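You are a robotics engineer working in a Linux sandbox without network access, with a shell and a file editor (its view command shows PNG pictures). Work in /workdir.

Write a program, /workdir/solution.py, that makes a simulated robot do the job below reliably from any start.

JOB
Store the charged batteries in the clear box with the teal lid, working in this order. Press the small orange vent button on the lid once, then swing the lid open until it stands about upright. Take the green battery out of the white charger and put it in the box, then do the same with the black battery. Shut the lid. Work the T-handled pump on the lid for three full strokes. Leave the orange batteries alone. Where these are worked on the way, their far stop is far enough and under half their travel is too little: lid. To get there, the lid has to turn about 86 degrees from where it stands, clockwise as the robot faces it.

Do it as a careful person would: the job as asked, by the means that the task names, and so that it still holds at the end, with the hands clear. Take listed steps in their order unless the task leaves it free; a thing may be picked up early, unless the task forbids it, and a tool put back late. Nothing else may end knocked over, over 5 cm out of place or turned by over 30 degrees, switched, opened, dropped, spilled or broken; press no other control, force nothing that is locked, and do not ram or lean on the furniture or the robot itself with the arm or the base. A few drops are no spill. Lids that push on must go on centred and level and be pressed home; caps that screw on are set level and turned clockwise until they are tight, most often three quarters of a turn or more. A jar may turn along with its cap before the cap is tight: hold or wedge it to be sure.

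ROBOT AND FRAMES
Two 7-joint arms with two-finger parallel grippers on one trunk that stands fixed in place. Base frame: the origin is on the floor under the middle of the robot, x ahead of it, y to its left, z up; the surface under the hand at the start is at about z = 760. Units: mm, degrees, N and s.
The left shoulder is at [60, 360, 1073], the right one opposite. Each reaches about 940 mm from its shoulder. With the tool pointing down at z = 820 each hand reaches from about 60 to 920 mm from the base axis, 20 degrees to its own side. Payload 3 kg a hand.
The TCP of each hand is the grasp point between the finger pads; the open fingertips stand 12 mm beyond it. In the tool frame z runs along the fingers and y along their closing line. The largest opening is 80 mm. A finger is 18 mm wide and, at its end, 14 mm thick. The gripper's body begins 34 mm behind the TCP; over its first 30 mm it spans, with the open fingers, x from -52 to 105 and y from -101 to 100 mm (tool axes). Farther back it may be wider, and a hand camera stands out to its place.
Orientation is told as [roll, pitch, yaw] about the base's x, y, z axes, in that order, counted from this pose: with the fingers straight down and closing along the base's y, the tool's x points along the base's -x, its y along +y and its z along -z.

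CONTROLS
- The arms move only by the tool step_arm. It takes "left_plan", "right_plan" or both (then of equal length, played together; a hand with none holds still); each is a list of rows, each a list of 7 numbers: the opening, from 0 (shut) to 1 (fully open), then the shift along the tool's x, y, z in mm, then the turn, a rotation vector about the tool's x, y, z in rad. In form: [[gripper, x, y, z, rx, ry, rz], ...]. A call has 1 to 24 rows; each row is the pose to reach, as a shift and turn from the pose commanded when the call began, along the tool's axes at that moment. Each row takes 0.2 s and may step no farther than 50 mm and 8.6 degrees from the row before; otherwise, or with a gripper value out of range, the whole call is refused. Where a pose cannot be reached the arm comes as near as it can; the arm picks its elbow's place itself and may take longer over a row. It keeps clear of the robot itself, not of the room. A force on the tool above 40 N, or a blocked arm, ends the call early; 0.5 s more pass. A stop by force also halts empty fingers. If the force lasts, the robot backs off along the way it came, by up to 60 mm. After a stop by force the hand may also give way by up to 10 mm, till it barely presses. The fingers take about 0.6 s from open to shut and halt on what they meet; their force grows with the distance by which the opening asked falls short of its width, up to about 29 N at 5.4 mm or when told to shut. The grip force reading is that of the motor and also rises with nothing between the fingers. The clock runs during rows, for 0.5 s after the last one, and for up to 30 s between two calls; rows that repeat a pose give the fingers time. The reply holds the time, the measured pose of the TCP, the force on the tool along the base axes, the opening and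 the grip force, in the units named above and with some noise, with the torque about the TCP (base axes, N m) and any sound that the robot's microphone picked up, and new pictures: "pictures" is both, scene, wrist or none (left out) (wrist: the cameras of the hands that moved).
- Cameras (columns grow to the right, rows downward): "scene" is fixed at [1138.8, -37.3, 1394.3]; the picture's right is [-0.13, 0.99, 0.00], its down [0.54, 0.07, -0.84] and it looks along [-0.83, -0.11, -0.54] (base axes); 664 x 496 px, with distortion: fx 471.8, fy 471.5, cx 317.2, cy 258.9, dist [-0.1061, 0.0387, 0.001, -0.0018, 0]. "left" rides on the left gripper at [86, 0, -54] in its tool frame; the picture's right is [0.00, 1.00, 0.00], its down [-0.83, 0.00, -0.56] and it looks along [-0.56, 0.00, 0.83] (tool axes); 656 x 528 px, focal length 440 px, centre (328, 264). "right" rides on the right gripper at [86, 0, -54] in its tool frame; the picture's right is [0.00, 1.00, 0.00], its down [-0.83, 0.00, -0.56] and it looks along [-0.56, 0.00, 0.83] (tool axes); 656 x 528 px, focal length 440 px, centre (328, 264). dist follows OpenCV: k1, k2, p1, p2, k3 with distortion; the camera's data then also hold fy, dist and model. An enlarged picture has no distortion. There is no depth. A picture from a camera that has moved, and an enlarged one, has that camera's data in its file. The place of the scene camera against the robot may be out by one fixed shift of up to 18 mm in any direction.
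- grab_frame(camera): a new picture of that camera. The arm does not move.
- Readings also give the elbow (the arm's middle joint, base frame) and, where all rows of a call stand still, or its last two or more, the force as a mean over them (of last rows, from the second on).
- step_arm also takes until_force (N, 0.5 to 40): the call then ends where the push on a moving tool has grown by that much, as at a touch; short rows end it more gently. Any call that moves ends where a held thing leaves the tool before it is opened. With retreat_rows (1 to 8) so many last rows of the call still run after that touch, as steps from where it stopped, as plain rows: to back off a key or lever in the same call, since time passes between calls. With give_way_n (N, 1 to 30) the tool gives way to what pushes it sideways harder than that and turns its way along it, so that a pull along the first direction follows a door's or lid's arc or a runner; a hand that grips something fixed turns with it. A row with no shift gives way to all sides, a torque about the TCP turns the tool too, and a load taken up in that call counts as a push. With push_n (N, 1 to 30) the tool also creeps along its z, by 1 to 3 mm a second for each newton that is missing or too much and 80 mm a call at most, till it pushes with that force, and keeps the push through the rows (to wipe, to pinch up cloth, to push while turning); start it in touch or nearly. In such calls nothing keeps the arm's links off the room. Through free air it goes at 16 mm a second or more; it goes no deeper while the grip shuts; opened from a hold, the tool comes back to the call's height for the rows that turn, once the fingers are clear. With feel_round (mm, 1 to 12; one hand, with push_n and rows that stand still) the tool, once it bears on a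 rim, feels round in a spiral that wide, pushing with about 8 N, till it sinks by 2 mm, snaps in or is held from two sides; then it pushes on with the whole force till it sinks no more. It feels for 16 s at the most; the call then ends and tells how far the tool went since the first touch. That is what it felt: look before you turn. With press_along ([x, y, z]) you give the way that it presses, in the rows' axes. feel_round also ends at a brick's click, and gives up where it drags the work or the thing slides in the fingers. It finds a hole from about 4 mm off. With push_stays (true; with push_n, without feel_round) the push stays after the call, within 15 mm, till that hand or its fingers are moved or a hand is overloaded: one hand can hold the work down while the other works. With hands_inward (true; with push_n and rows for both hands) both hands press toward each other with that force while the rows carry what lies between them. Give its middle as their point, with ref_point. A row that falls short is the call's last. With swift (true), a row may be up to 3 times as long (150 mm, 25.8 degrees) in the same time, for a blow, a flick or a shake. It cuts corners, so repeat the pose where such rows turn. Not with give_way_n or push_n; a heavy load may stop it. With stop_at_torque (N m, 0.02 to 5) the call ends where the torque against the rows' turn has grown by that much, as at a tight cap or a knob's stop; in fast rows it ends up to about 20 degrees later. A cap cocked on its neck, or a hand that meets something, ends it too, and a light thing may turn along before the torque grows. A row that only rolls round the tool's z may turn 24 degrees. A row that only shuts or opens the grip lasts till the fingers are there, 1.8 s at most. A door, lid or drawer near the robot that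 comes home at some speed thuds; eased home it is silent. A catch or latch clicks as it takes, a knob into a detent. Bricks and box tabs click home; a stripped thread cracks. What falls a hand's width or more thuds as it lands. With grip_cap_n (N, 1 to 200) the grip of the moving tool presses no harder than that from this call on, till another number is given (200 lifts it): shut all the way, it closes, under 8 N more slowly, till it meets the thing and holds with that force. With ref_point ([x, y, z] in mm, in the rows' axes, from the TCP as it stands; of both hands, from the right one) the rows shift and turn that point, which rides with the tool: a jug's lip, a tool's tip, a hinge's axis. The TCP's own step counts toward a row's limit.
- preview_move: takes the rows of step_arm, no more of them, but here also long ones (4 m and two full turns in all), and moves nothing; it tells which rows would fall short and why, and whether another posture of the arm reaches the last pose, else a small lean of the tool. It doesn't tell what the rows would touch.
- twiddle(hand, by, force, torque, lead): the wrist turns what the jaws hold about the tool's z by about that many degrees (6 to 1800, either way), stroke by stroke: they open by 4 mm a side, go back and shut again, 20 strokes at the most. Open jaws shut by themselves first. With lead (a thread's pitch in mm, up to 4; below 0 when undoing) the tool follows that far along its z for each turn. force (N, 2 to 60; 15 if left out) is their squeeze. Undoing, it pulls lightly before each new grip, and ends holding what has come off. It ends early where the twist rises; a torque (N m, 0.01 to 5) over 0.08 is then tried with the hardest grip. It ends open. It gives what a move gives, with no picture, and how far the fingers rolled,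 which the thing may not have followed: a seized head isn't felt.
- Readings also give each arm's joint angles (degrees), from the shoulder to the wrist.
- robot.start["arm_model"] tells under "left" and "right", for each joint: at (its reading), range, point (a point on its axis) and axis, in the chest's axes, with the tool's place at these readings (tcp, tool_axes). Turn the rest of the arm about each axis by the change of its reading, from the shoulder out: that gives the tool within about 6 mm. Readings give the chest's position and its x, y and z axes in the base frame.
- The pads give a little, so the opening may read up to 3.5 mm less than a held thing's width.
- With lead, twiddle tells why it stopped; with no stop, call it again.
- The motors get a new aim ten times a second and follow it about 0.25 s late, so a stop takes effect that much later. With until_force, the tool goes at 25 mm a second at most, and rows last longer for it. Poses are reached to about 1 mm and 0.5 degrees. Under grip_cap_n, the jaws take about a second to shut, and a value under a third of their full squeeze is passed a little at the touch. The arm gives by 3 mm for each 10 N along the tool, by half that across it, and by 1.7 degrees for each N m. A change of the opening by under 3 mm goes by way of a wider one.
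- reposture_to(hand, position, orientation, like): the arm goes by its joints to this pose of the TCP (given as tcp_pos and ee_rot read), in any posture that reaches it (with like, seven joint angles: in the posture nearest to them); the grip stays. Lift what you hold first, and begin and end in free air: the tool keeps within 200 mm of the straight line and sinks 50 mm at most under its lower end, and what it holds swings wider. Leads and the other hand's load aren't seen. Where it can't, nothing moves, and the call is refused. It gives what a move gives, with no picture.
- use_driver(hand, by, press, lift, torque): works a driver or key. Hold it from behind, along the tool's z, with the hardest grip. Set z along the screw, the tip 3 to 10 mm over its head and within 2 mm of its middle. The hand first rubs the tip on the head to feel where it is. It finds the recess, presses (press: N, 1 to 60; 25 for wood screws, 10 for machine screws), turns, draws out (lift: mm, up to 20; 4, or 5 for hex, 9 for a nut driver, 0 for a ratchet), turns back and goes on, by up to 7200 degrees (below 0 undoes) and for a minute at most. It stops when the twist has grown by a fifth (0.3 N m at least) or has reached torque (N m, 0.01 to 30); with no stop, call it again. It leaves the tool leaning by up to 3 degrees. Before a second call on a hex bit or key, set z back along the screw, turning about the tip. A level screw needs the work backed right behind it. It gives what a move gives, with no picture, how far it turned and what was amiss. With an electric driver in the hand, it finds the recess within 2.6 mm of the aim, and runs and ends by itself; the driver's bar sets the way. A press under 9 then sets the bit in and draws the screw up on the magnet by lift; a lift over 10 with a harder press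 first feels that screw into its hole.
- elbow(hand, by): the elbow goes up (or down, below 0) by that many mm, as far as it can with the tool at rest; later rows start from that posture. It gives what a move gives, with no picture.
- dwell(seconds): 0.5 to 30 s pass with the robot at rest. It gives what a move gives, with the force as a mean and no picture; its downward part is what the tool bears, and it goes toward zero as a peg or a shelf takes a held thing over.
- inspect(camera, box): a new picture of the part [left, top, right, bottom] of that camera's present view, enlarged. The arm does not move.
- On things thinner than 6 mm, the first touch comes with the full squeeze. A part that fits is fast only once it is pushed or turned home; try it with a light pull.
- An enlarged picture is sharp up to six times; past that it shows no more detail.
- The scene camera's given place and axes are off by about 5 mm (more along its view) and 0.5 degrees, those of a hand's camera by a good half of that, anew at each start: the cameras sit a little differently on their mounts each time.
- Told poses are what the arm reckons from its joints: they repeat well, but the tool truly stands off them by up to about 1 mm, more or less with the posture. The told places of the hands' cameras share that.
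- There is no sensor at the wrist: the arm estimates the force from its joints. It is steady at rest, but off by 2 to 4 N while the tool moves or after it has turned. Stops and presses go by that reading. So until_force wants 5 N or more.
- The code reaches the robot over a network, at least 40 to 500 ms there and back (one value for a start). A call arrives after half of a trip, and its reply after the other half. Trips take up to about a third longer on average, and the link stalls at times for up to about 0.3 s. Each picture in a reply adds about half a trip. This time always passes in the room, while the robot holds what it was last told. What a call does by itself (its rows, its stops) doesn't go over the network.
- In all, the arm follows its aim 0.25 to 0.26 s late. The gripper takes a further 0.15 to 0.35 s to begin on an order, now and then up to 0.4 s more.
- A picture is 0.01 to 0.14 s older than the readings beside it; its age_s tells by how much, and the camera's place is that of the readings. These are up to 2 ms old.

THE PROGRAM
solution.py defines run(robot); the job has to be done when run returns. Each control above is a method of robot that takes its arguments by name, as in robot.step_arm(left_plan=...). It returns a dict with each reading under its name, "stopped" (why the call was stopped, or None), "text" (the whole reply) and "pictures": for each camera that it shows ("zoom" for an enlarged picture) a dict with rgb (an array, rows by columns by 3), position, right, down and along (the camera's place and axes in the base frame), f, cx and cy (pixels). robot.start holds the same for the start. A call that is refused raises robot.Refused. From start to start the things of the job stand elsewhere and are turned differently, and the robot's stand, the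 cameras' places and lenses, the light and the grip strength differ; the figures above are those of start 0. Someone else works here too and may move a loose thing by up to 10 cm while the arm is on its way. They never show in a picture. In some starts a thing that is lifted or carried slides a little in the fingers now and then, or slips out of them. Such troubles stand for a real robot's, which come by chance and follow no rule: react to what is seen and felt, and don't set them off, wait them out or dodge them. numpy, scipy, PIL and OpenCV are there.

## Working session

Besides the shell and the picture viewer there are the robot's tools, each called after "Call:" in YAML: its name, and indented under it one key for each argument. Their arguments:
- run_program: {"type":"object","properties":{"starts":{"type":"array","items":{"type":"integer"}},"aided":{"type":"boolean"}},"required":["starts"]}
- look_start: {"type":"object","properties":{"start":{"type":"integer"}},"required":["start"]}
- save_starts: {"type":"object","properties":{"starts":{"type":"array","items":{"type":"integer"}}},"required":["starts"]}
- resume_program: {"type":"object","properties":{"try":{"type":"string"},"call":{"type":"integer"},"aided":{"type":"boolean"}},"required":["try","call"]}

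Start 0 reads:
clock: 0.0
left_tcp_pos: [576.6, 87.8, 1256.2]
left_ee_rot: [0.0, 0.0, 0.0]
left_ft_force: [0.0, 0.0, 0.0]
left_wrist_torque: [0.0, 0.0, 0.0]
left_width: 80.0
left_gripper_force: 0.0
left_joint angles: [23.3, 5.5, 4.8, 84.4, -0.5, 90.2, 28.1]
left_elbow: [160.1, 309.0, 1380.0]
right_tcp_pos: [482.8, -350.2, 1209.2]
right_ee_rot: [0.0, 0.0, 0.0]
right_ft_force: [0.0, 0.0, 0.0]
right_wrist_torque: [0.0, 0.0, 0.0]
right_width: 80.0
right_gripper_force: 0.0
right_joint angles: [2.8, -24.8, -1.2, 123.7, -0.5, 81.0, 1.8]
right_elbow: [3.0, -365.1, 1393.8]
chest position: [0.0, -0.0, 1072.9]
chest axes: [[1.0, 0.0, 0.0], [0.0, 1.0, 0.0], [0.0, 0.0, 1.0]]
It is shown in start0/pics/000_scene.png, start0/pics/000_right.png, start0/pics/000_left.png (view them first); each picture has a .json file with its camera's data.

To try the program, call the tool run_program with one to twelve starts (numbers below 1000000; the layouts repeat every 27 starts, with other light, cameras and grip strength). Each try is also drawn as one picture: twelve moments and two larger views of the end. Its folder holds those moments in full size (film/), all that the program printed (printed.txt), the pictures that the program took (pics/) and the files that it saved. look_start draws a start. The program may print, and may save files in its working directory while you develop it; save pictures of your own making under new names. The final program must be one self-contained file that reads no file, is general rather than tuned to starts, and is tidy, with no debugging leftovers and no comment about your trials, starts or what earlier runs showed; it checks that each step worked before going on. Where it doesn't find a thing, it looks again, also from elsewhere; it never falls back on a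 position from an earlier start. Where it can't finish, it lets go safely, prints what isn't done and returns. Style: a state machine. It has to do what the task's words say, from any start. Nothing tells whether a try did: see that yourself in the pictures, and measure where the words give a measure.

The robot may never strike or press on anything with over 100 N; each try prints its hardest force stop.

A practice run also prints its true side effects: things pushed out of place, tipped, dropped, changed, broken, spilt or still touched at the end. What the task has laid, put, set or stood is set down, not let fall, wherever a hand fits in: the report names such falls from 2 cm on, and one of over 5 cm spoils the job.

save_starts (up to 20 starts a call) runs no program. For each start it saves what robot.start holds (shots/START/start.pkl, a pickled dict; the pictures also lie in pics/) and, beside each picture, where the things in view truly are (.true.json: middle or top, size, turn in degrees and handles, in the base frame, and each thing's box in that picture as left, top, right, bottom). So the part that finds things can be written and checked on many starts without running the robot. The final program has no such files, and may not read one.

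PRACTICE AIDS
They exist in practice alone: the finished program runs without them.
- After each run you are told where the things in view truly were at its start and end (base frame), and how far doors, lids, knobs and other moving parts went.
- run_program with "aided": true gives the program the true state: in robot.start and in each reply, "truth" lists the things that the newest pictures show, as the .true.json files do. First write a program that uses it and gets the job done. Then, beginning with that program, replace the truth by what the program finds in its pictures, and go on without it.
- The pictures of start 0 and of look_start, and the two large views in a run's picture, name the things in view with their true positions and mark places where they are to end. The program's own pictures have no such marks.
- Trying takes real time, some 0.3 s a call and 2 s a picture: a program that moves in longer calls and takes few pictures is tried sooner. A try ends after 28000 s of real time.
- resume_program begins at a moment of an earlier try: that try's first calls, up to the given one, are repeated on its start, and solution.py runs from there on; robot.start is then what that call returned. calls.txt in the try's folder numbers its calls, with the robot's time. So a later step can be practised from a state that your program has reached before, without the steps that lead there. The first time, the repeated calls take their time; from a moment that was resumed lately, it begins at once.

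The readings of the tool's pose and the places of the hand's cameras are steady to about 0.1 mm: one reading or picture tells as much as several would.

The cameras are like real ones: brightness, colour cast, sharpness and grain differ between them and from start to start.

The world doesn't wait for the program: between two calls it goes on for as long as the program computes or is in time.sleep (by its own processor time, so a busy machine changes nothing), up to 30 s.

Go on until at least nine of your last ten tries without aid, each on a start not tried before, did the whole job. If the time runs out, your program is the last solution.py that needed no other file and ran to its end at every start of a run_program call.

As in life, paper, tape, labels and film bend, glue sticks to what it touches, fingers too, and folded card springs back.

```bash
cd /workdir; ls -laR . | head -50; cat start0/pics/*.json; nproc; free -g; python3 -c "import cv2, numpy, scipy; print(cv2.__version__, numpy.__version__, scipy.__version__)"; python3 --version; pip list 2>/dev/null
```

```text
.:
total 16
drwxr-xr-x  4 agent agent 4096 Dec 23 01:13 .
drwxr-xr-x 22 root  root  4096 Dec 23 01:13 ..
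drwxr-xr-x  2 agent agent 4096 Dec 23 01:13 pics
drwxr-xr-x  3 agent agent 4096 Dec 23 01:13 start0

./pics:
total 8
drwxr-xr-x 2 agent agent 4096 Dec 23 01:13 .
drwxr-xr-x 4 agent agent 4096 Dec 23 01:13 ..

./start0:
total 12
drwxr-xr-x 3 agent agent 4096 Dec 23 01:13 .
drwxr-xr-x 4 agent agent 4096 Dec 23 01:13 ..
drwxr-xr-x 2 agent agent 4096 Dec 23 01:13 pics

./start0/pics:
total 1512
drwxr-xr-x 2 agent agent   4096 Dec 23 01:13 .
drwxr-xr-x 3 agent agent   4096 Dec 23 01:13 ..
-rw-r--r-- 1 agent agent    194 Jan  1  1970 000_left.json
-rw-r--r-- 1 agent agent 470521 Jan  1  1970 000_left.png
-rw-r--r-- 1 agent agent    196 Jan  1  1970 000_right.json
-rw-r--r-- 1 agent agent 571709 Jan  1  1970 000_right.png
-rw-r--r-- 1 agent agent    274 Jan  1  1970 000_scene.json
-rw-r--r-- 1 agent agent 482328 Jan  1  1970 000_scene.png
{"position": [490.3, 86.4, 1311.3], "right": [-0.0003, 1.0, -0.0007], "down": [0.8277, 0.0007, 0.5611], "along": [0.5611, -0.0005, -0.8277], "f": 439.7, "cx": 328.0, "cy": 264.0, "age_s": 0.047}{"position": [396.8, -351.5, 1263.0], "right": [-0.0004, 1.0, -0.0005], "down": [0.8272, 0.0006, 0.5619], "along": [0.5619, -0.0002, -0.8272], "f": 439.7, "cx": 328.0, "cy": 264.0, "age_s": 0.025}{"position": [1138.8, -37.3, 1394.3], "right": [-0.1285, 0.9917, 0.0], "down": [0.5374, 0.0696, -0.8404], "along": [-0.8335, -0.108, -0.5419], "f": 471.8, "cx": 317.2, "cy": 258.9, "fy": 471.5, "dist": [-0.1061, 0.0387, 0.001, -0.0018, 0], "model": "radial", "age_s": 0.058}2
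               total        used        free      shared  buff/cache   available
Mem:               3           0           3           0           0           3
Swap:              0           0           0
4.12.0 2.3.5 1.16.1
Python 3.13.15
```

View /workdir/start0/pics/000_scene.png

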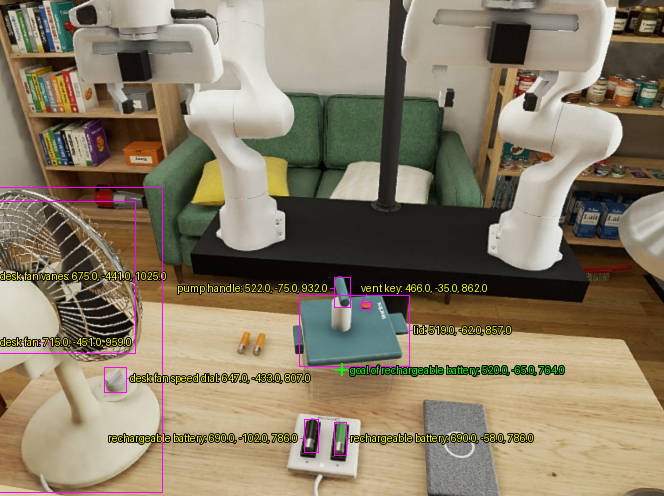

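View /workdir/start0/pics/000_right.png

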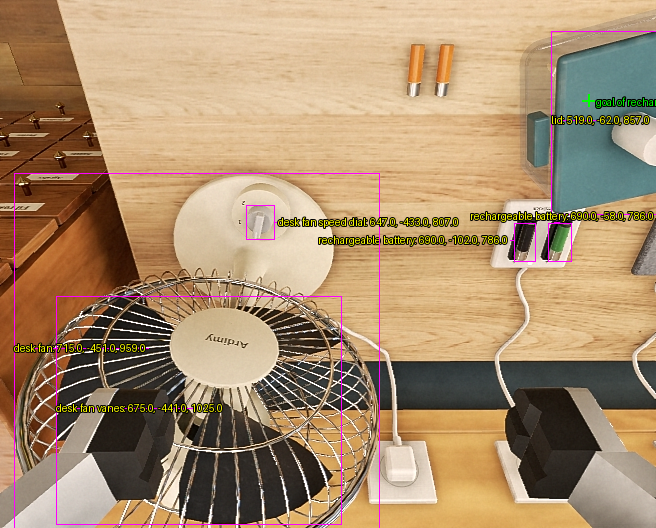

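View /workdir/start0/pics/000_left.png

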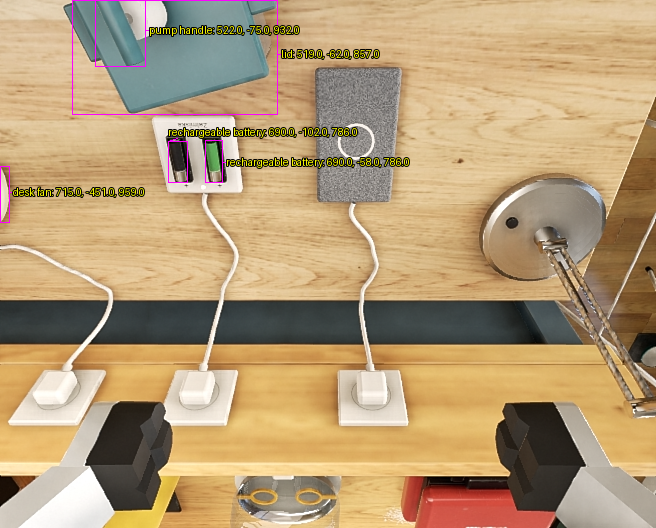

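Call:
save_starts:
  starts: [0,1,2,3,4,5,6,7,8,9,10,11,12,13,14,15,16,17,18,19]

```text
shots/0: start.pkl, pics/000_scene.true.json, pics/000_right.true.json, pics/000_left.true.json
shots/1: start.pkl, pics/000_scene.true.json, pics/000_right.true.json, pics/000_left.true.json
shots/2: start.pkl, pics/000_scene.true.json, pics/000_right.true.json, pics/000_left.true.json
shots/3: start.pkl, pics/000_scene.true.json, pics/000_right.true.json, pics/000_left.true.json
shots/4: start.pkl, pics/000_scene.true.json, pics/000_right.true.json, pics/000_left.true.json
shots/5: start.pkl, pics/000_scene.true.json, pics/000_right.true.json, pics/000_left.true.json
shots/6: start.pkl, pics/000_scene.true.json, pics/000_right.true.json, pics/000_left.true.json
shots/7: start.pkl, pics/000_scene.true.json, pics/000_right.true.json, pics/000_left.true.json
shots/8: start.pkl, pics/000_scene.true.json, pics/000_right.true.json, pics/000_left.true.json
shots/9: start.pkl, pics/000_scene.true.json, pics/000_right.true.json, pics/000_left.true.json
shots/10: start.pkl, pics/000_scene.true.json, pics/000_right.true.json, pics/000_left.true.json
shots/11: start.pkl, pics/000_scene.true.json, pics/000_right.true.json, pics/000_left.true.json
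shots/12: start.pkl, pics/000_scene.true.json, pics/000_right.true.json, pics/000_left.true.json
shots/13: start.pkl, pics/000_scene.true.json, pics/000_right.true.json, pics/000_left.true.json
shots/14: start.pkl, pics/000_scene.true.json, pics/000_right.true.json, pics/000_left.true.json
shots/15: start.pkl, pics/000_scene.true.json, pics/000_right.true.json, pics/000_left.true.json
shots/16: start.pkl, pics/000_scene.true.json, pics/000_right.true.json, pics/000_left.true.json
shots/17: start.pkl, pics/000_scene.true.json, pics/000_right.true.json, pics/000_left.true.json
shots/18: start.pkl, pics/000_scene.true.json, pics/000_right.true.json, pics/000_left.true.json
shots/19: start.pkl, pics/000_scene.true.json, pics/000_right.true.json, pics/000_left.true.json
```

```bash
cd /workdir; ls shots shots/0 shots/0/pics; cat shots/0/pics/*scene*.true.json
```

```text
shots:
0
1
10
11
12
13
14
15
16
17
18
19
2
3
4
5
6
7
8
9

shots/0:
pics
start.pkl

shots/0/pics:
000_left.json
000_left.png
000_left.true.json
000_right.json
000_right.png
000_right.true.json
000_scene.json
000_scene.png
000_scene.true.json
{"time_s": 0.0, "things": [{"name": "vent key", "centre": [466.0, -35.0, 862.0], "handles": [[466.0, -35.0, 864.0]], "moves": "slides", "axis": [0.0, 0.0, -1.0], "now": -0.0, "shut_open": [0.0, 2.0], "box": [361, 302, 371, 309]}, {"name": "lid", "centre": [519.0, -62.0, 857.0], "handles": [[497.0, 25.0, 853.0]], "moves": "turns", "axis": [0.97, 0.25, 0.0], "pivot": [540.0, -145.0, 854.0], "now": -0.0, "shut_open": [0.0, 90.0], "box": [299, 295, 409, 366]}, {"name": "rechargeable battery", "centre": [690.0, -58.0, 786.0], "size": [13.0, 50.0, 13.0], "yaw": -90.0, "tilt": 0, "foot_top_z": [779.0, 792.0], "box": [334, 422, 346, 455]}, {"name": "vacuum box", "top": [520.0, -65.0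, 764.0], "size": [142.0, 142.0], "yaw": -166.0}, {"name": "rechargeable battery", "centre": [690.0, -102.0, 786.0], "size": [13.0, 50.0, 13.0], "yaw": -90.0, "tilt": 0, "foot_top_z": [779.0, 792.0], "box": [304, 419, 318, 452]}, {"name": "pump handle", "centre": [522.0, -75.0, 932.0], "handles": [[522.0, -75.0, 932.0]], "moves": "slides", "axis": [0.0, 0.0, 1.0], "now": -0.0, "shut_open": [0.0, 40.0], "box": [334, 277, 350, 307]}, {"name": "desk fan vanes", "centre": [675.0, -441.0, 1025.0], "moves": "turns", "axis": [0.97, -0.26, 0.0], "pivot": [700.0, -447.0, 1025.0], "now": 0.0, "shut_open": [0.0, 180.0], "box": [-14, 201, 135, 353]}, {"name": "desk fan", "centre": [715.0, -451.0, 959.0], "size": [268.0, 220.0, 399.0], "yaw": -105.0, "tilt": 0, "foot_top_z": [760.0, 1159.0], "handles": [[710.0, -450.0, 897.0]], "box": [-39, 187, 162, 492]}, {"name": "desk fan speed dial", "centre": [647.0, -433.0, 807.0], "handles": [[647.0, -433.0, 806.0]], "moves": "turns", "axis": [0.0, 0.0, -1.0], "pivot": [647.0, -433.0, 796.0], "now": 0.0, "shut_open": [0.0, 120.0], "box": [104, 367, 126, 392]}]}
```

```bash
cd /workdir; mkdir -p dev; cat > dev/list.py <<'E'
import json,glob,pickle,sys
import numpy as np
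for s in sorted(int(p.split('/')[1]) for p in glob.glob('shots/*')):
    d={}
    seen=[]
    for c in ('scene','left','right'):
        for t in json.load(open(f'shots/{s}/pics/000_{c}.true.json'))['things']:
            k=(t['name'],tuple(t.get('centre',t.get('top'))))
            if k not in d: d[k]=t
    st=pickle.load(open(f'shots/{s}/start.pkl','rb'))
    print('=====',s, st['left_tcp_pos'],st['right_tcp_pos'],st.get('chest position'), st['pictures']['scene']['position'])
    for k,t in d.items():
        t=dict(t); t.pop('box',None)
        print('  ',' '.join(f'{a}={b}' for a,b in t.items()).replace('.0','').replace('name=',''))
E
python3 dev/list.py | cut -c1-200 | head -130
python3 -c "
import pickle
st=pickle.load(open('/workdir/shots/0/start.pkl','rb'))
for k,v in st.items():
    if k!='pictures': print(k,':',v)
print({k:(v if k!='rgb' else v.shape) for k,v in st['pictures']['scene'].items()})
"
```

```text
===== 0 [576.6, 87.8, 1256.2] [482.8, -350.2, 1209.2] [0.0, -0.0, 1072.9] [1138.8  -37.3 1394.3]
   vent key centre=[466, -35, 862] handles=[[466, -35, 864]] moves=slides axis=[0, 0, -1] now=-0 shut_open=[0, 2]
   lid centre=[519, -62, 857] handles=[[497, 25, 853]] moves=turns axis=[0.97, 0.25, 0] pivot=[540, -145, 854] now=-0 shut_open=[0, 90]
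   rechargeable battery centre=[690, -58, 786] size=[13, 50, 13] yaw=-90 tilt=0 foot_top_z=[779, 792]
   vacuum box top=[520, -65, 764] size=[142, 142] yaw=-166
   rechargeable battery centre=[690, -102, 786] size=[13, 50, 13] yaw=-90 tilt=0 foot_top_z=[779, 792]
   pump handle centre=[522, -75, 932] handles=[[522, -75, 932]] moves=slides axis=[0, 0, 1] now=-0 shut_open=[0, 40]
   desk fan vanes centre=[675, -441, 1025] moves=turns axis=[0.97, -0.26, 0] pivot=[700, -447, 1025] now=0 shut_open=[0, 180]
   desk fan centre=[715, -451, 959] size=[268, 220, 399] yaw=-105 tilt=0 foot_top_z=[760, 1159] handles=[[710, -450, 897]]
   desk fan speed dial centre=[647, -433, 807] handles=[[647, -433, 806]] moves=turns axis=[0, 0, -1] pivot=[647, -433, 796] now=0 shut_open=[0, 120]
===== 1 [646.4, 189.0, 1187.6] [562.7, -344.1, 1161.5] [-0.1, 0.0, 1072.9] [1011.8   87.9 1634.5]
   vent key centre=[534, 15, 862] handles=[[534, 15, 864]] moves=slides axis=[0, 0, -1] now=-0 shut_open=[0, 2]
   lid centre=[570, -33, 857] handles=[[590, 55, 853]] moves=turns axis=[0.98, -0.22, 0] pivot=[551, -117, 854] now=-0 shut_open=[0, 90]
   rechargeable battery centre=[790, -58, 786] size=[13, 50, 13] yaw=-90 tilt=0 foot_top_z=[779, 792]
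   rechargeable battery centre=[790, -102, 786] size=[13, 50, 13] yaw=-90 tilt=0 foot_top_z=[779, 792]
   pump handle centre=[567, -46, 932] handles=[[567, -46, 932]] moves=slides axis=[0, 0, 1] now=-0 shut_open=[0, 40]
   desk fan vanes centre=[775, -441, 1025] moves=turns axis=[0.97, -0.26, 0] pivot=[800, -447, 1025] now=0 shut_open=[0, 180]
   desk fan centre=[815, -451, 959] size=[268, 220, 399] yaw=-105 tilt=0 foot_top_z=[760, 1159] handles=[[810, -450, 897]]
   rechargeable battery centre=[590, -260, 767] size=[13, 50, 13] yaw=-90 tilt=0 foot_top_z=[760, 773]
   desk fan speed dial centre=[747, -433, 807] handles=[[747, -433, 806]] moves=turns axis=[0, 0, -1] pivot=[747, -433, 796] now=0 shut_open=[0, 120]
   rechargeable battery centre=[590, -230, 767] size=[13, 50, 13] yaw=-90 tilt=0 foot_top_z=[760, 773]
   desk lamp centre=[801, 370, 988] size=[170, 374, 456] yaw=-80 tilt=0 foot_top_z=[760, 1216]
   charging pad centre=[770, 120, 766] size=[100, 170, 12] yaw=-90 tilt=0 foot_top_z=[760, 772]
===== 2 [507.9, 129.7, 1228.1] [579.7, -372.6, 1263.8] [0.1, -0.0, 1072.9] [ 992.9 -340.6 1556.1]
   vent key centre=[445, 72, 862] handles=[[445, 72, 864]] moves=slides axis=[0, 0, -1] now=-0 shut_open=[0, 2]
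   lid centre=[475, 20, 857] handles=[[505, 105, 853]] moves=turns axis=[0.94, -0.33, 0] pivot=[447, -61, 854] now=-0 shut_open=[0, 90]
   rechargeable battery centre=[690, -158, 786] size=[13, 50, 13] yaw=-90 tilt=0 foot_top_z=[779, 792]
   rechargeable battery centre=[690, -202, 786] size=[13, 50, 13] yaw=-90 tilt=0 foot_top_z=[779, 792]
   pump handle centre=[471, 8, 932] handles=[[471, 8, 932]] moves=slides axis=[0, 0, 1] now=-0 shut_open=[0, 40]
   desk fan vanes centre=[675, -541, 1025] moves=turns axis=[0.97, -0.26, 0] pivot=[700, -547, 1025] now=0 shut_open=[0, 180]
===== 3 [520.0, 421.9, 1178.8] [485.4, 0.8, 1213.6] [0.0, 0.0, 1073.0] [ 320.4 -501.  1486.5]
   vent key centre=[512, 121, 862] handles=[[512, 121, 864]] moves=slides axis=[0, 0, -1] now=-0 shut_open=[0, 2]
   lid centre=[459, 147, 857] handles=[[482, 60, 853]] moves=turns axis=[-0.97, -0.26, 0] pivot=[437, 230, 854] now=-0 shut_open=[0, 90]
   rechargeable battery centre=[690, 42, 786] size=[13, 50, 13] yaw=-90 tilt=0 foot_top_z=[779, 792]
   rechargeable battery centre=[690, -2, 786] size=[13, 50, 13] yaw=-90 tilt=0 foot_top_z=[779, 792]
   pump handle centre=[455, 160, 932] handles=[[455, 160, 932]] moves=slides axis=[0, 0, 1] now=-0 shut_open=[0, 40]
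   desk lamp centre=[701, 470, 988] size=[170, 374, 456] yaw=-80 tilt=0 foot_top_z=[760, 1216]
   desk fan vanes centre=[675, -341, 1025] moves=turns axis=[0.97, -0.26, 0] pivot=[700, -347, 1025] now=0 shut_open=[0, 180]
   vacuum box centre=[456, 157, 804] size=[150, 165, 88] yaw=15 tilt=0 foot_top_z=[760, 848]
===== 4 [548.8, 83.6, 1261.2] [521.3, -405.1, 1173.8] [-0.1, 0.0, 1072.9] [1164.2 -191.8 1465.3]
   vent key centre=[497, -193, 862] handles=[[497, -193, 864]] moves=slides axis=[0, 0, -1] now=-0 shut_open=[0, 2]
   lid centre=[453, -153, 857] handles=[[452, -243, 853]] moves=turns axis=[-1, 01, 0] pivot=[454, -67, 854] now=-0 shut_open=[0, 90]
   rechargeable battery centre=[690, -158, 786] size=[13, 50, 13] yaw=-90 tilt=0 foot_top_z=[779, 792]
   vacuum box top=[453, -150, 764] size=[142, 142] yaw=-1
   rechargeable battery centre=[690, -202, 786] size=[13, 50, 13] yaw=-90 tilt=0 foot_top_z=[779, 792]
   pump handle centre=[453, -140, 932] handles=[[453, -140, 932]] moves=slides axis=[0, 0, 1] now=-0 shut_open=[0, 40]
   desk fan vanes centre=[675, -541, 1025] moves=turns axis=[0.97, -0.26, 0] pivot=[700, -547, 1025] now=0 shut_open=[0, 180]
   desk fan centre=[715, -551, 959] size=[268, 220, 399] yaw=-105 tilt=0 foot_top_z=[760, 1159] handles=[[710, -550, 897]]
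   desk fan speed dial centre=[647, -533, 807] handles=[[647, -533, 806]] moves=turns axis=[0, 0, -1] pivot=[647, -533, 796] now=0 shut_open=[0, 120]
   rechargeable battery centre=[490, -360, 767] size=[13, 50, 13] yaw=-90 tilt=0 foot_top_z=[760, 773]
   rechargeable battery centre=[490, -330, 767] size=[13, 50, 13] yaw=-90 tilt=0 foot_top_z=[760, 773]
===== 5 [627.3, 198.9, 1241.7] [493.8, -222.4, 1206.1] [-0.0, 0.3, 1073.2] [1116.   248.3 1472.6]
   vent key centre=[553, 19, 862] handles=[[553, 19, 864]] moves=slides axis=[0, 0, -1] now=-0 shut_open=[0, 2]
   lid centre=[529, -35, 857] handles=[[615, -9, 853]] moves=turns axis=[0.29, -0.96, 0] pivot=[447, -60, 854] now=-0 shut_open=[0, 90]
   rechargeable battery centre=[740, -108, 786] size=[13, 50, 13] yaw=-90 tilt=0 foot_top_z=[779, 792]
   rechargeable battery centre=[740, -152, 786] size=[13, 50, 13] yaw=-90 tilt=0 foot_top_z=[779, 792]
   pump handle centre=[516, -39, 932] handles=[[516, -39, 932]] moves=slides axis=[0, 0, 1] now=-0 shut_open=[0, 40]
   desk fan vanes centre=[724, -491, 1025] moves=turns axis=[0.97, -0.26, 0] pivot=[750, -498, 1025] now=0 shut_open=[0, 180]
   desk lamp centre=[751, 320, 988] size=[170, 374, 456] yaw=-80 tilt=0 foot_top_z=[760, 1216]
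   rechargeable battery centre=[540, -280, 767] size=[13, 50, 13] yaw=-90 tilt=0 foot_top_z=[760, 773]
===== 6 [588.5, 282.1, 1220.6] [575.2, -307.3, 1213.8] [-0.1, 0.0, 1073.0] [1104.7  178.7 1550.5]
   vent key centre=[653, 23, 862] handles=[[653, 23, 864]] moves=slides axis=[0, 0, -1] now=-0 shut_open=[0, 2]
   lid centre=[604, -11, 857] handles=[[691, -33, 853]] moves=turns axis=[-0.25, -0.97, 0] pivot=[521, 11, 854] now=-0 shut_open=[0, 90]
   rechargeable battery centre=[790, -8, 786] size=[13, 50, 13] yaw=-90 tilt=0 foot_top_z=[779, 792]
   rechargeable battery centre=[790, -52, 786] size=[13, 50, 13] yaw=-90 tilt=0 foot_top_z=[779, 792]
   pump handle centre=[591, -8, 932] handles=[[591, -8, 932]] moves=slides axis=[0, 0, 1] now=-0 shut_open=[0, 40]
   desk fan vanes centre=[775, -391, 1025] moves=turns axis=[0.97, -0.26, 0] pivot=[800, -397, 1025] now=0 shut_open=[0, 180]
   desk fan centre=[815, -401, 959] size=[268, 220, 399] yaw=-105 tilt=0 foot_top_z=[760, 1159] handles=[[810, -400, 897]]
   desk fan speed dial centre=[747, -383, 807] handles=[[747, -383, 806]] moves=turns axis=[0, 0, -1] pivot=[747, -383, 796] now=0 shut_open=[0, 120]
===== 7 [625.5, 231.2, 1205.6] [605.7, -205.2, 1174.4] [0.2, 0.1, 1073.0] [1233.4  -97.2 1543.6]
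   vent key centre=[654, -49, 862] handles=[[654, -49, 864]] moves=slides axis=[0, 0, -1] now=-0 shut_open=[0, 2]
   lid centre=[616, -4, 857] handles=[[602, -93, 853]] moves=turns axis=[-0.99, 0.15, 0] pivot=[628, 81, 854] now=-0 shut_open=[0, 90]
   rechargeable battery centre=[840, -108, 786] size=[13, 50, 13] yaw=-90 tilt=0 foot_top_z=[779, 792]
   rechargeable battery centre=[840, -152, 786] size=[13, 50, 13] yaw=-90 tilt=0 foot_top_z=[779, 792]
   pump handle centre=[617, 9, 932] handles=[[617, 9, 932]] moves=slides axis=[0, 0, 1] now=-0 shut_open=[0, 40]
   desk fan vanes centre=[824, -491, 1025] moves=turns axis=[0.97, -0.26, 0] pivot=[850, -498, 1025] now=0 shut_open=[0, 180]
   rechargeable battery centre=[640, -280, 767] size=[13, 50, 13] yaw=-90 tilt=0 foot_top_z=[760, 773]
   rechargeable battery centre=[640, -310, 767] size=[13, 50, 13] yaw=-90 tilt=0 foot_top_z=[760, 773]
   vacuum box centre=[617, 6, 804] size=[150, 165, 88] yaw=-8 tilt=0 foot_top_z=[760, 848]
   desk lamp centre=[851, 320, 988] size=[170, 374, 456] yaw=-80 tilt=0 foot_top_z=[760, 1216]
   spring contact centre=[814, -152, 783] handles=[[814, -152, 786]] moves=slides axis=[-1, 0, 0] now=1.5 shut_open=[0, 2]
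===== 8 [590.4, 306.1, 1269.9] [557.6, -105.7, 1215.6] [-0.1, -0.1, 1072.9] [ 913.3   61.  1737. ]
   vent key centre=[495, 162, 862] handles=[[495, 162, 864]] moves=slides axis=[0, 0, -1] now=-0 shut_open=[0, 2]
   lid centre=[465, 110, 857] handles=[[554, 127, 853]] moves=turns axis=[0.18, -0.98, 0] pivot=[380, 95, 854] now=-0 shut_open=[0, 90]
   rechargeable battery centre=[690, -58, 786] size=[13, 50, 13] yaw=-90 tilt=0 foot_top_z=[779, 792]
   rechargeable battery centre=[690, -102, 786] size=[13, 50, 13] yaw=-90 tilt=0 foot_top_z=[779, 792]
   pump handle centre=[452, 108, 932] handles=[[452, 108, 932]] moves=slides axis=[0, 0, 1] now=-0 shut_open=[0, 40]
   desk fan vanes centre=[674, -441, 1025] moves=turns axis=[0.97, -0.26, 0] pivot=[700, -448, 1025] now=0 shut_open=[0, 180]
   desk lamp centre=[701, 370, 988] size=[170, 374, 456] yaw=-80 tilt=0 foot_top_z=[760, 1216]
===== 9 [560.1, 173.7, 1208.0] [620.3, -322.7, 1191.3] [-0.2, -0.0, 1073.0] [ 280.6 -796.4 1483.4]
   vent key centre=[590, -94, 862] handles=[[590, -94, 864]] moves=slides axis=[0, 0, -1] now=-0 shut_open=[0, 2]
   lid centre=[535, -116, 857] handles=[[614, -157, 853]] moves=turns axis=[-0.46, -0.89, 0] pivot=[458, -76, 854] now=-0 shut_open=[0, 90]
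   rechargeable battery centre=[740, -108, 786] size=[13, 50, 13] yaw=-90 tilt=0 foot_top_z=[779, 792]
   vacuum box top=[532, -114, 764] size=[142, 142] yaw=62
   rechargeable battery centre=[740, -152, 786] size=[13, 50, 13] yaw=-90 tilt=0 foot_top_z=[779, 792]
   pump handle centre=[523, -109, 932] handles=[[523, -109, 932]] moves=slides axis=[0, 0, 1] now=-0 shut_open=[0, 40]
   desk fan vanes centre=[724, -491, 1025] moves=turns axis=[0.97, -0.26, 0] pivot=[750, -498, 1025] now=0 shut_open=[0, 180]
   desk fan centre=[765, -501, 959] size=[268, 220, 399] yaw=-105 tilt=0 foot_top_z=[760, 1159] handles=[[760, -500, 897]]
   desk fan speed dial centre=[697, -483, 807] handles=[[697, -483, 806]] moves=turns axis=[0, 0, -1] pivot=[697, -483, 796] now=0 shut_open=[0, 120]
   rechargeable battery centre=[540, -310, 767] size=[13, 50, 13] yaw=-90 tilt=0 foot_top_z=[760, 773]
   rechargeable battery centre=[540, -280, 767] size=[13, 50, 13] yaw=-90 tilt=0 foot_top_z=[760, 773]
   desk fan plug centre=[988, -310, 940] size=[36, 40, 43] yaw=-90 tilt=90 foot_top_z=[920, 960]
   desk lamp centre=[751, 320, 988] size=[170, 374, 456] yaw=-80 tilt=0 foot_top_z=[760, 1216]
===== 10 [514.0, 165.7, 1200.6] [419.1, -334.6, 1177.2] [0.0, -0.2, 1072.9] [1037.8   -5.1 1653.8]
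   vent key centre=[618, -44, 862] handles=[[618, -44, 864]] moves=slides axis=[0, 0, -1] now=-0 shut_open=[0, 2]
   lid centre=[596, -99, 857] handles=[[681, -69, 853]] moves=turns axis=[0.33, -0.94, 0] pivot=[515, -128, 854] now=-0 shut_open=[0, 90]
   rechargeable battery centre=[790, -108, 786] size=[13, 50, 13] yaw=-90 tilt=0 foot_top_z=[779, 792]
   rechargeable battery centre=[790, -152, 786] size=[13, 50, 13] yaw=-90 tilt=0 foot_top_z=[779, 792]
   pump handle centre=[584, -103, 932] handles=[[584, -103, 932]] moves=slides axis=[0, 0, 1] now=-0 shut_open=[0, 40]
   desk fan vanes centre=[774, -491, 1025] moves=turns axis=[0.97, -0.26, 0] pivot=[800, -498, 1025] now=0 shut_open=[0, 180]
   rechargeable battery centre=[590, -310, 767] size=[13, 50, 13] yaw=-90 tilt=0 foot_top_z=[760, 773]
   rechargeable battery centre=[590, -280, 767] size=[13, 50, 13] yaw=-90 tilt=0 foot_top_z=[760, 773]
===== 11 [470.2, 319.7, 1204.5] [476.6, -89.3, 1207.8] [-0.0, 0.0, 1073.0] [1019.6  147.4 1666.6]
   vent key centre=[470, 202, 862] handles=[[470, 202, 864]] moves=slides axis=[0, 0, -1] now=-0 shut_open=[0, 2]
   lid centre=[504, 153, 857] handles=[[526, 240, 853]] moves=turns axis=[0.97, -0.25, 0] pivot=[482, 70, 854] now=-0 shut_open=[0, 90]
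   rechargeable battery centre=[740, -58, 786] size=[13, 50, 13] yaw=-90 tilt=0 foot_top_z=[779, 792]
   rechargeable battery centre=[740, -102, 786] size=[13, 50, 13] yaw=-90 tilt=0 foot_top_z=[779, 792]
   pump handle centre=[501, 140, 932] handles=[[501, 140, 932]] moves=slides axis=[0, 0, 1] now=-0 shut_open=[0, 40]
   vacuum box centre=[501, 143, 804] size=[150, 165, 88] yaw=166 tilt=0 foot_top_z=[760, 848]
===== 12 [511.6, 366.1, 1263.6] [567.5, -122.8, 1267.1] [-0.0, -0.1, 1072.8] [1142.2  339.8 1440.2]
   vent key centre=[546, 140, 862] handles=[[546, 140, 864]] moves=slides axis=[0, 0, -1] now=-0 shut_open=[0, 2]
   lid centre=[526, 84, 857] handles=[[610, 116, 853]] moves=turns axis=[0.35, -0.93, 0] pivot=[445, 53, 854] now=-0 shut_open=[0, 90]
   rechargeable battery centre=[740, 42, 786] size=[13, 50, 13] yaw=-90 tilt=0 foot_top_z=[779, 792]
   rechargeable battery centre=[740, -2, 786] size=[13, 50, 13] yaw=-90 tilt=0 foot_top_z=[779, 792]
   pump handle centre=[514, 79, 932] handles=[[514, 79, 932]] moves=slides axis=[0, 0, 1] now=-0 shut_open=[0, 40]
   desk fan vanes centre=[724, -341, 1025] moves=turns axis=[0.97, -0.26, 0] pivot=[750, -348, 1025] now=0 shut_open=[0, 180]
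===== 13 [477.2, 303.1, 1177.2] [569.2, -139.6, 1222.6] [-0.0, 0.0, 1073.0] [1264.3  137.8 1424.8]
   vent key centre=[626, 39, 862] handles=[[626, 39, 864]] moves=slides axis=[0, 0, -1] now=-0 shut_open=[0, 2]
   lid centre=[569, 55, 857] handles=[[607, -27, 853]] moves=turns axis=[-0.91, -0.42, 0] pivot=[533, 133, 854] now=-0 shut_open=[0, 90]
   rechargeable battery centre=[790, -58, 786] size=[13, 50, 13] yaw=-90 tilt=0 foot_top_z=[779, 792]
stopped : None
text : clock: 0.0
left_tcp_pos: [576.6, 87.8, 1256.2]
left_ee_rot: [0.0, 0.0, 0.0]
left_ft_force: [0.0, 0.0, 0.0]
left_wrist_torque: [0.0, 0.0, 0.0]
left_width: 80.0
left_gripper_force: 0.0
left_joint angles: [23.3, 5.5, 4.8, 84.4, -0.5, 90.2, 28.1]
left_elbow: [160.1, 309.0, 1380.0]
right_tcp_pos: [482.8, -350.2, 1209.2]
right_ee_rot: [0.0, 0.0, 0.0]
right_ft_force: [0.0, 0.0, 0.0]
right_wrist_torque: [0.0, 0.0, 0.0]
right_width: 80.0
right_gripper_force: 0.0
right_joint angles: [2.8, -24.8, -1.2, 123.7, -0.5, 81.0, 1.8]
right_elbow: [3.0, -365.1, 1393.8]
chest position: [0.0, -0.0, 1072.9]
chest axes: [[1.0, 0.0, 0.0], [0.0, 1.0, 0.0], [0.0, 0.0, 1.0]]
clock : 0.0
left_tcp_pos : [576.6, 87.8, 1256.2]
left_ee_rot : [0.0, 0.0, 0.0]
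left_ft_force : [0.0, 0.0, 0.0]
left_wrist_torque : [0.0, 0.0, 0.0]
left_width : 80.0
left_gripper_force : 0.0
left_joint angles : [23.3, 5.5, 4.8, 84.4, -0.5, 90.2, 28.1]
left_elbow : [160.1, 309.0, 1380.0]
right_tcp_pos : [482.8, -350.2, 1209.2]
right_ee_rot : [0.0, 0.0, 0.0]
right_ft_force : [0.0, 0.0, 0.0]
right_wrist_torque : [0.0, 0.0, 0.0]
right_width : 80.0
right_gripper_force : 0.0
right_joint angles : [2.8, -24.8, -1.2, 123.7, -0.5, 81.0, 1.8]
right_elbow : [3.0, -365.1, 1393.8]
chest position : [0.0, -0.0, 1072.9]
chest axes : [[1.0, 0.0, 0.0], [0.0, 1.0, 0.0], [0.0, 0.0, 1.0]]
arm_model : {'left': {'at': [23.28, 5.49, 4.85, 84.38, -0.46, 90.16, 28.11], 'range': [[-164.0, 164.0], [-99.0, 99.0], [-164.0, 164.0], [6.0, 174.0], [-164.0, 164.0], [-33.0, 179.0], [-209.0, 119.0]], 'point': [[60.0, 360.0, 0.0], [60.0, 360.0, 0.0], [87.8, 348.0, 314.5], [160.2, 309.3, 306.7], [499.1, 129.1, 390.2], [499.1, 129.1, 390.2], [576.7, 87.7, 283.2]], 'axis': [[0.0, 0.0, -1.0], [0.3952, 0.9186, 0.0], [-0.0879, 0.0378, -0.9954], [0.471, 0.8821, -0.0081], [-0.8821, 0.471, -0.0026], [0.471, 0.8821, -0.0001], [0.0002, 0.0, 1.0]], 'slides': [False, False, False, False, False, False, False], 'tcp': [576.6, 87.7, 183.2], 'tool_axes': [[-1.0, -0.0001, 0.0002], [-0.0001, 1.0, 0.0], [-0.0002, 0.0, -1.0]]}, 'right': {'at': [2.84, -24.77, -1.24, 123.74, -0.52, 80.99, 1.8], 'range': [[-164.0, 164.0], [-99.0, 99.0], [-164.0, 164.0], [6.0, 174.0], [-164.0, 164.0], [-33.0, 179.0], [-209.0, 119.0]], 'point': [[60.0, -360.0, 0.0], [60.0, -360.0, 0.0], [-72.3, -366.6, 286.9], [2.6, -364.6, 321.5], [394.6, -353.0, 343.1], [394.6, -353.0, 343.1], [482.7, -350.3, 236.1]], 'axis': [[0.0, 0.0, 1.0], [-0.0496, 0.9988, 0.0], [-0.4185, -0.0208, 0.908], [-0.03, 0.9995, 0.009], [0.9873, 0.0311, -0.156],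 [-0.0314, 0.9995, 0.0001], [0.0006, 0.0002, -1.0]], 'slides': [False, False, False, False, False, False, False], 'tcp': [482.7, -350.2, 136.1], 'tool_axes': [[-1.0, -0.0001, -0.0006], [-0.0001, 1.0, 0.0002], [0.0006, 0.0002, -1.0]]}}
{'position': array([1138.8,  -37.3, 1394.3]), 'right': array([-0.1285,  0.9917,  0.    ]), 'down': array([ 0.5374,  0.0696, -0.8404]), 'along': array([-0.8335, -0.108 , -0.5419]), 'f': 471.8, 'cx': 317.2, 'cy': 258.9, 'fy': 471.5, 'dist': array([-0.1061,  0.0387,  0.001 , -0.0018,  0.    ]), 'model': 'radial', 'age_s': 0.058, 'rgb': (496, 664, 3)}
```

```bash
cd /workdir; cat > dev/mont.py <<'E'
import sys,cv2,numpy as np
def mont(files,out,cols,w=None):
    ims=[cv2.imread(f) if isinstance(f,str) else f for f in files]
    w=w or ims[0].shape[1]; h=int(w*ims[0].shape[0]/ims[0].shape[1])
    ims=[cv2.resize(i,(w,h),interpolation=cv2.INTER_AREA) for i in ims]
    while len(ims)%cols: ims.append(np.zeros_like(ims[0]))
    cv2.imwrite(out,np.vstack([np.hstack(ims[i:i+cols]) for i in range(0,len(ims),cols)]))
if __name__=='__main__':
    mont(sys.argv[4:],sys.argv[1],int(sys.argv[2]),int(sys.argv[3]))
E
python3 dev/mont.py /tmp/a.jpg 3 600 $(for i in 1 2 3 4 5 6 7 8 9; do echo shots/$i/pics/000_scene.png; done)
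python3 dev/mont.py /tmp/b.jpg 3 600 $(for i in 10 11 12 13 14 15 16 17 18; do echo shots/$i/pics/000_scene.png; done)
```

```text
(no output)
```

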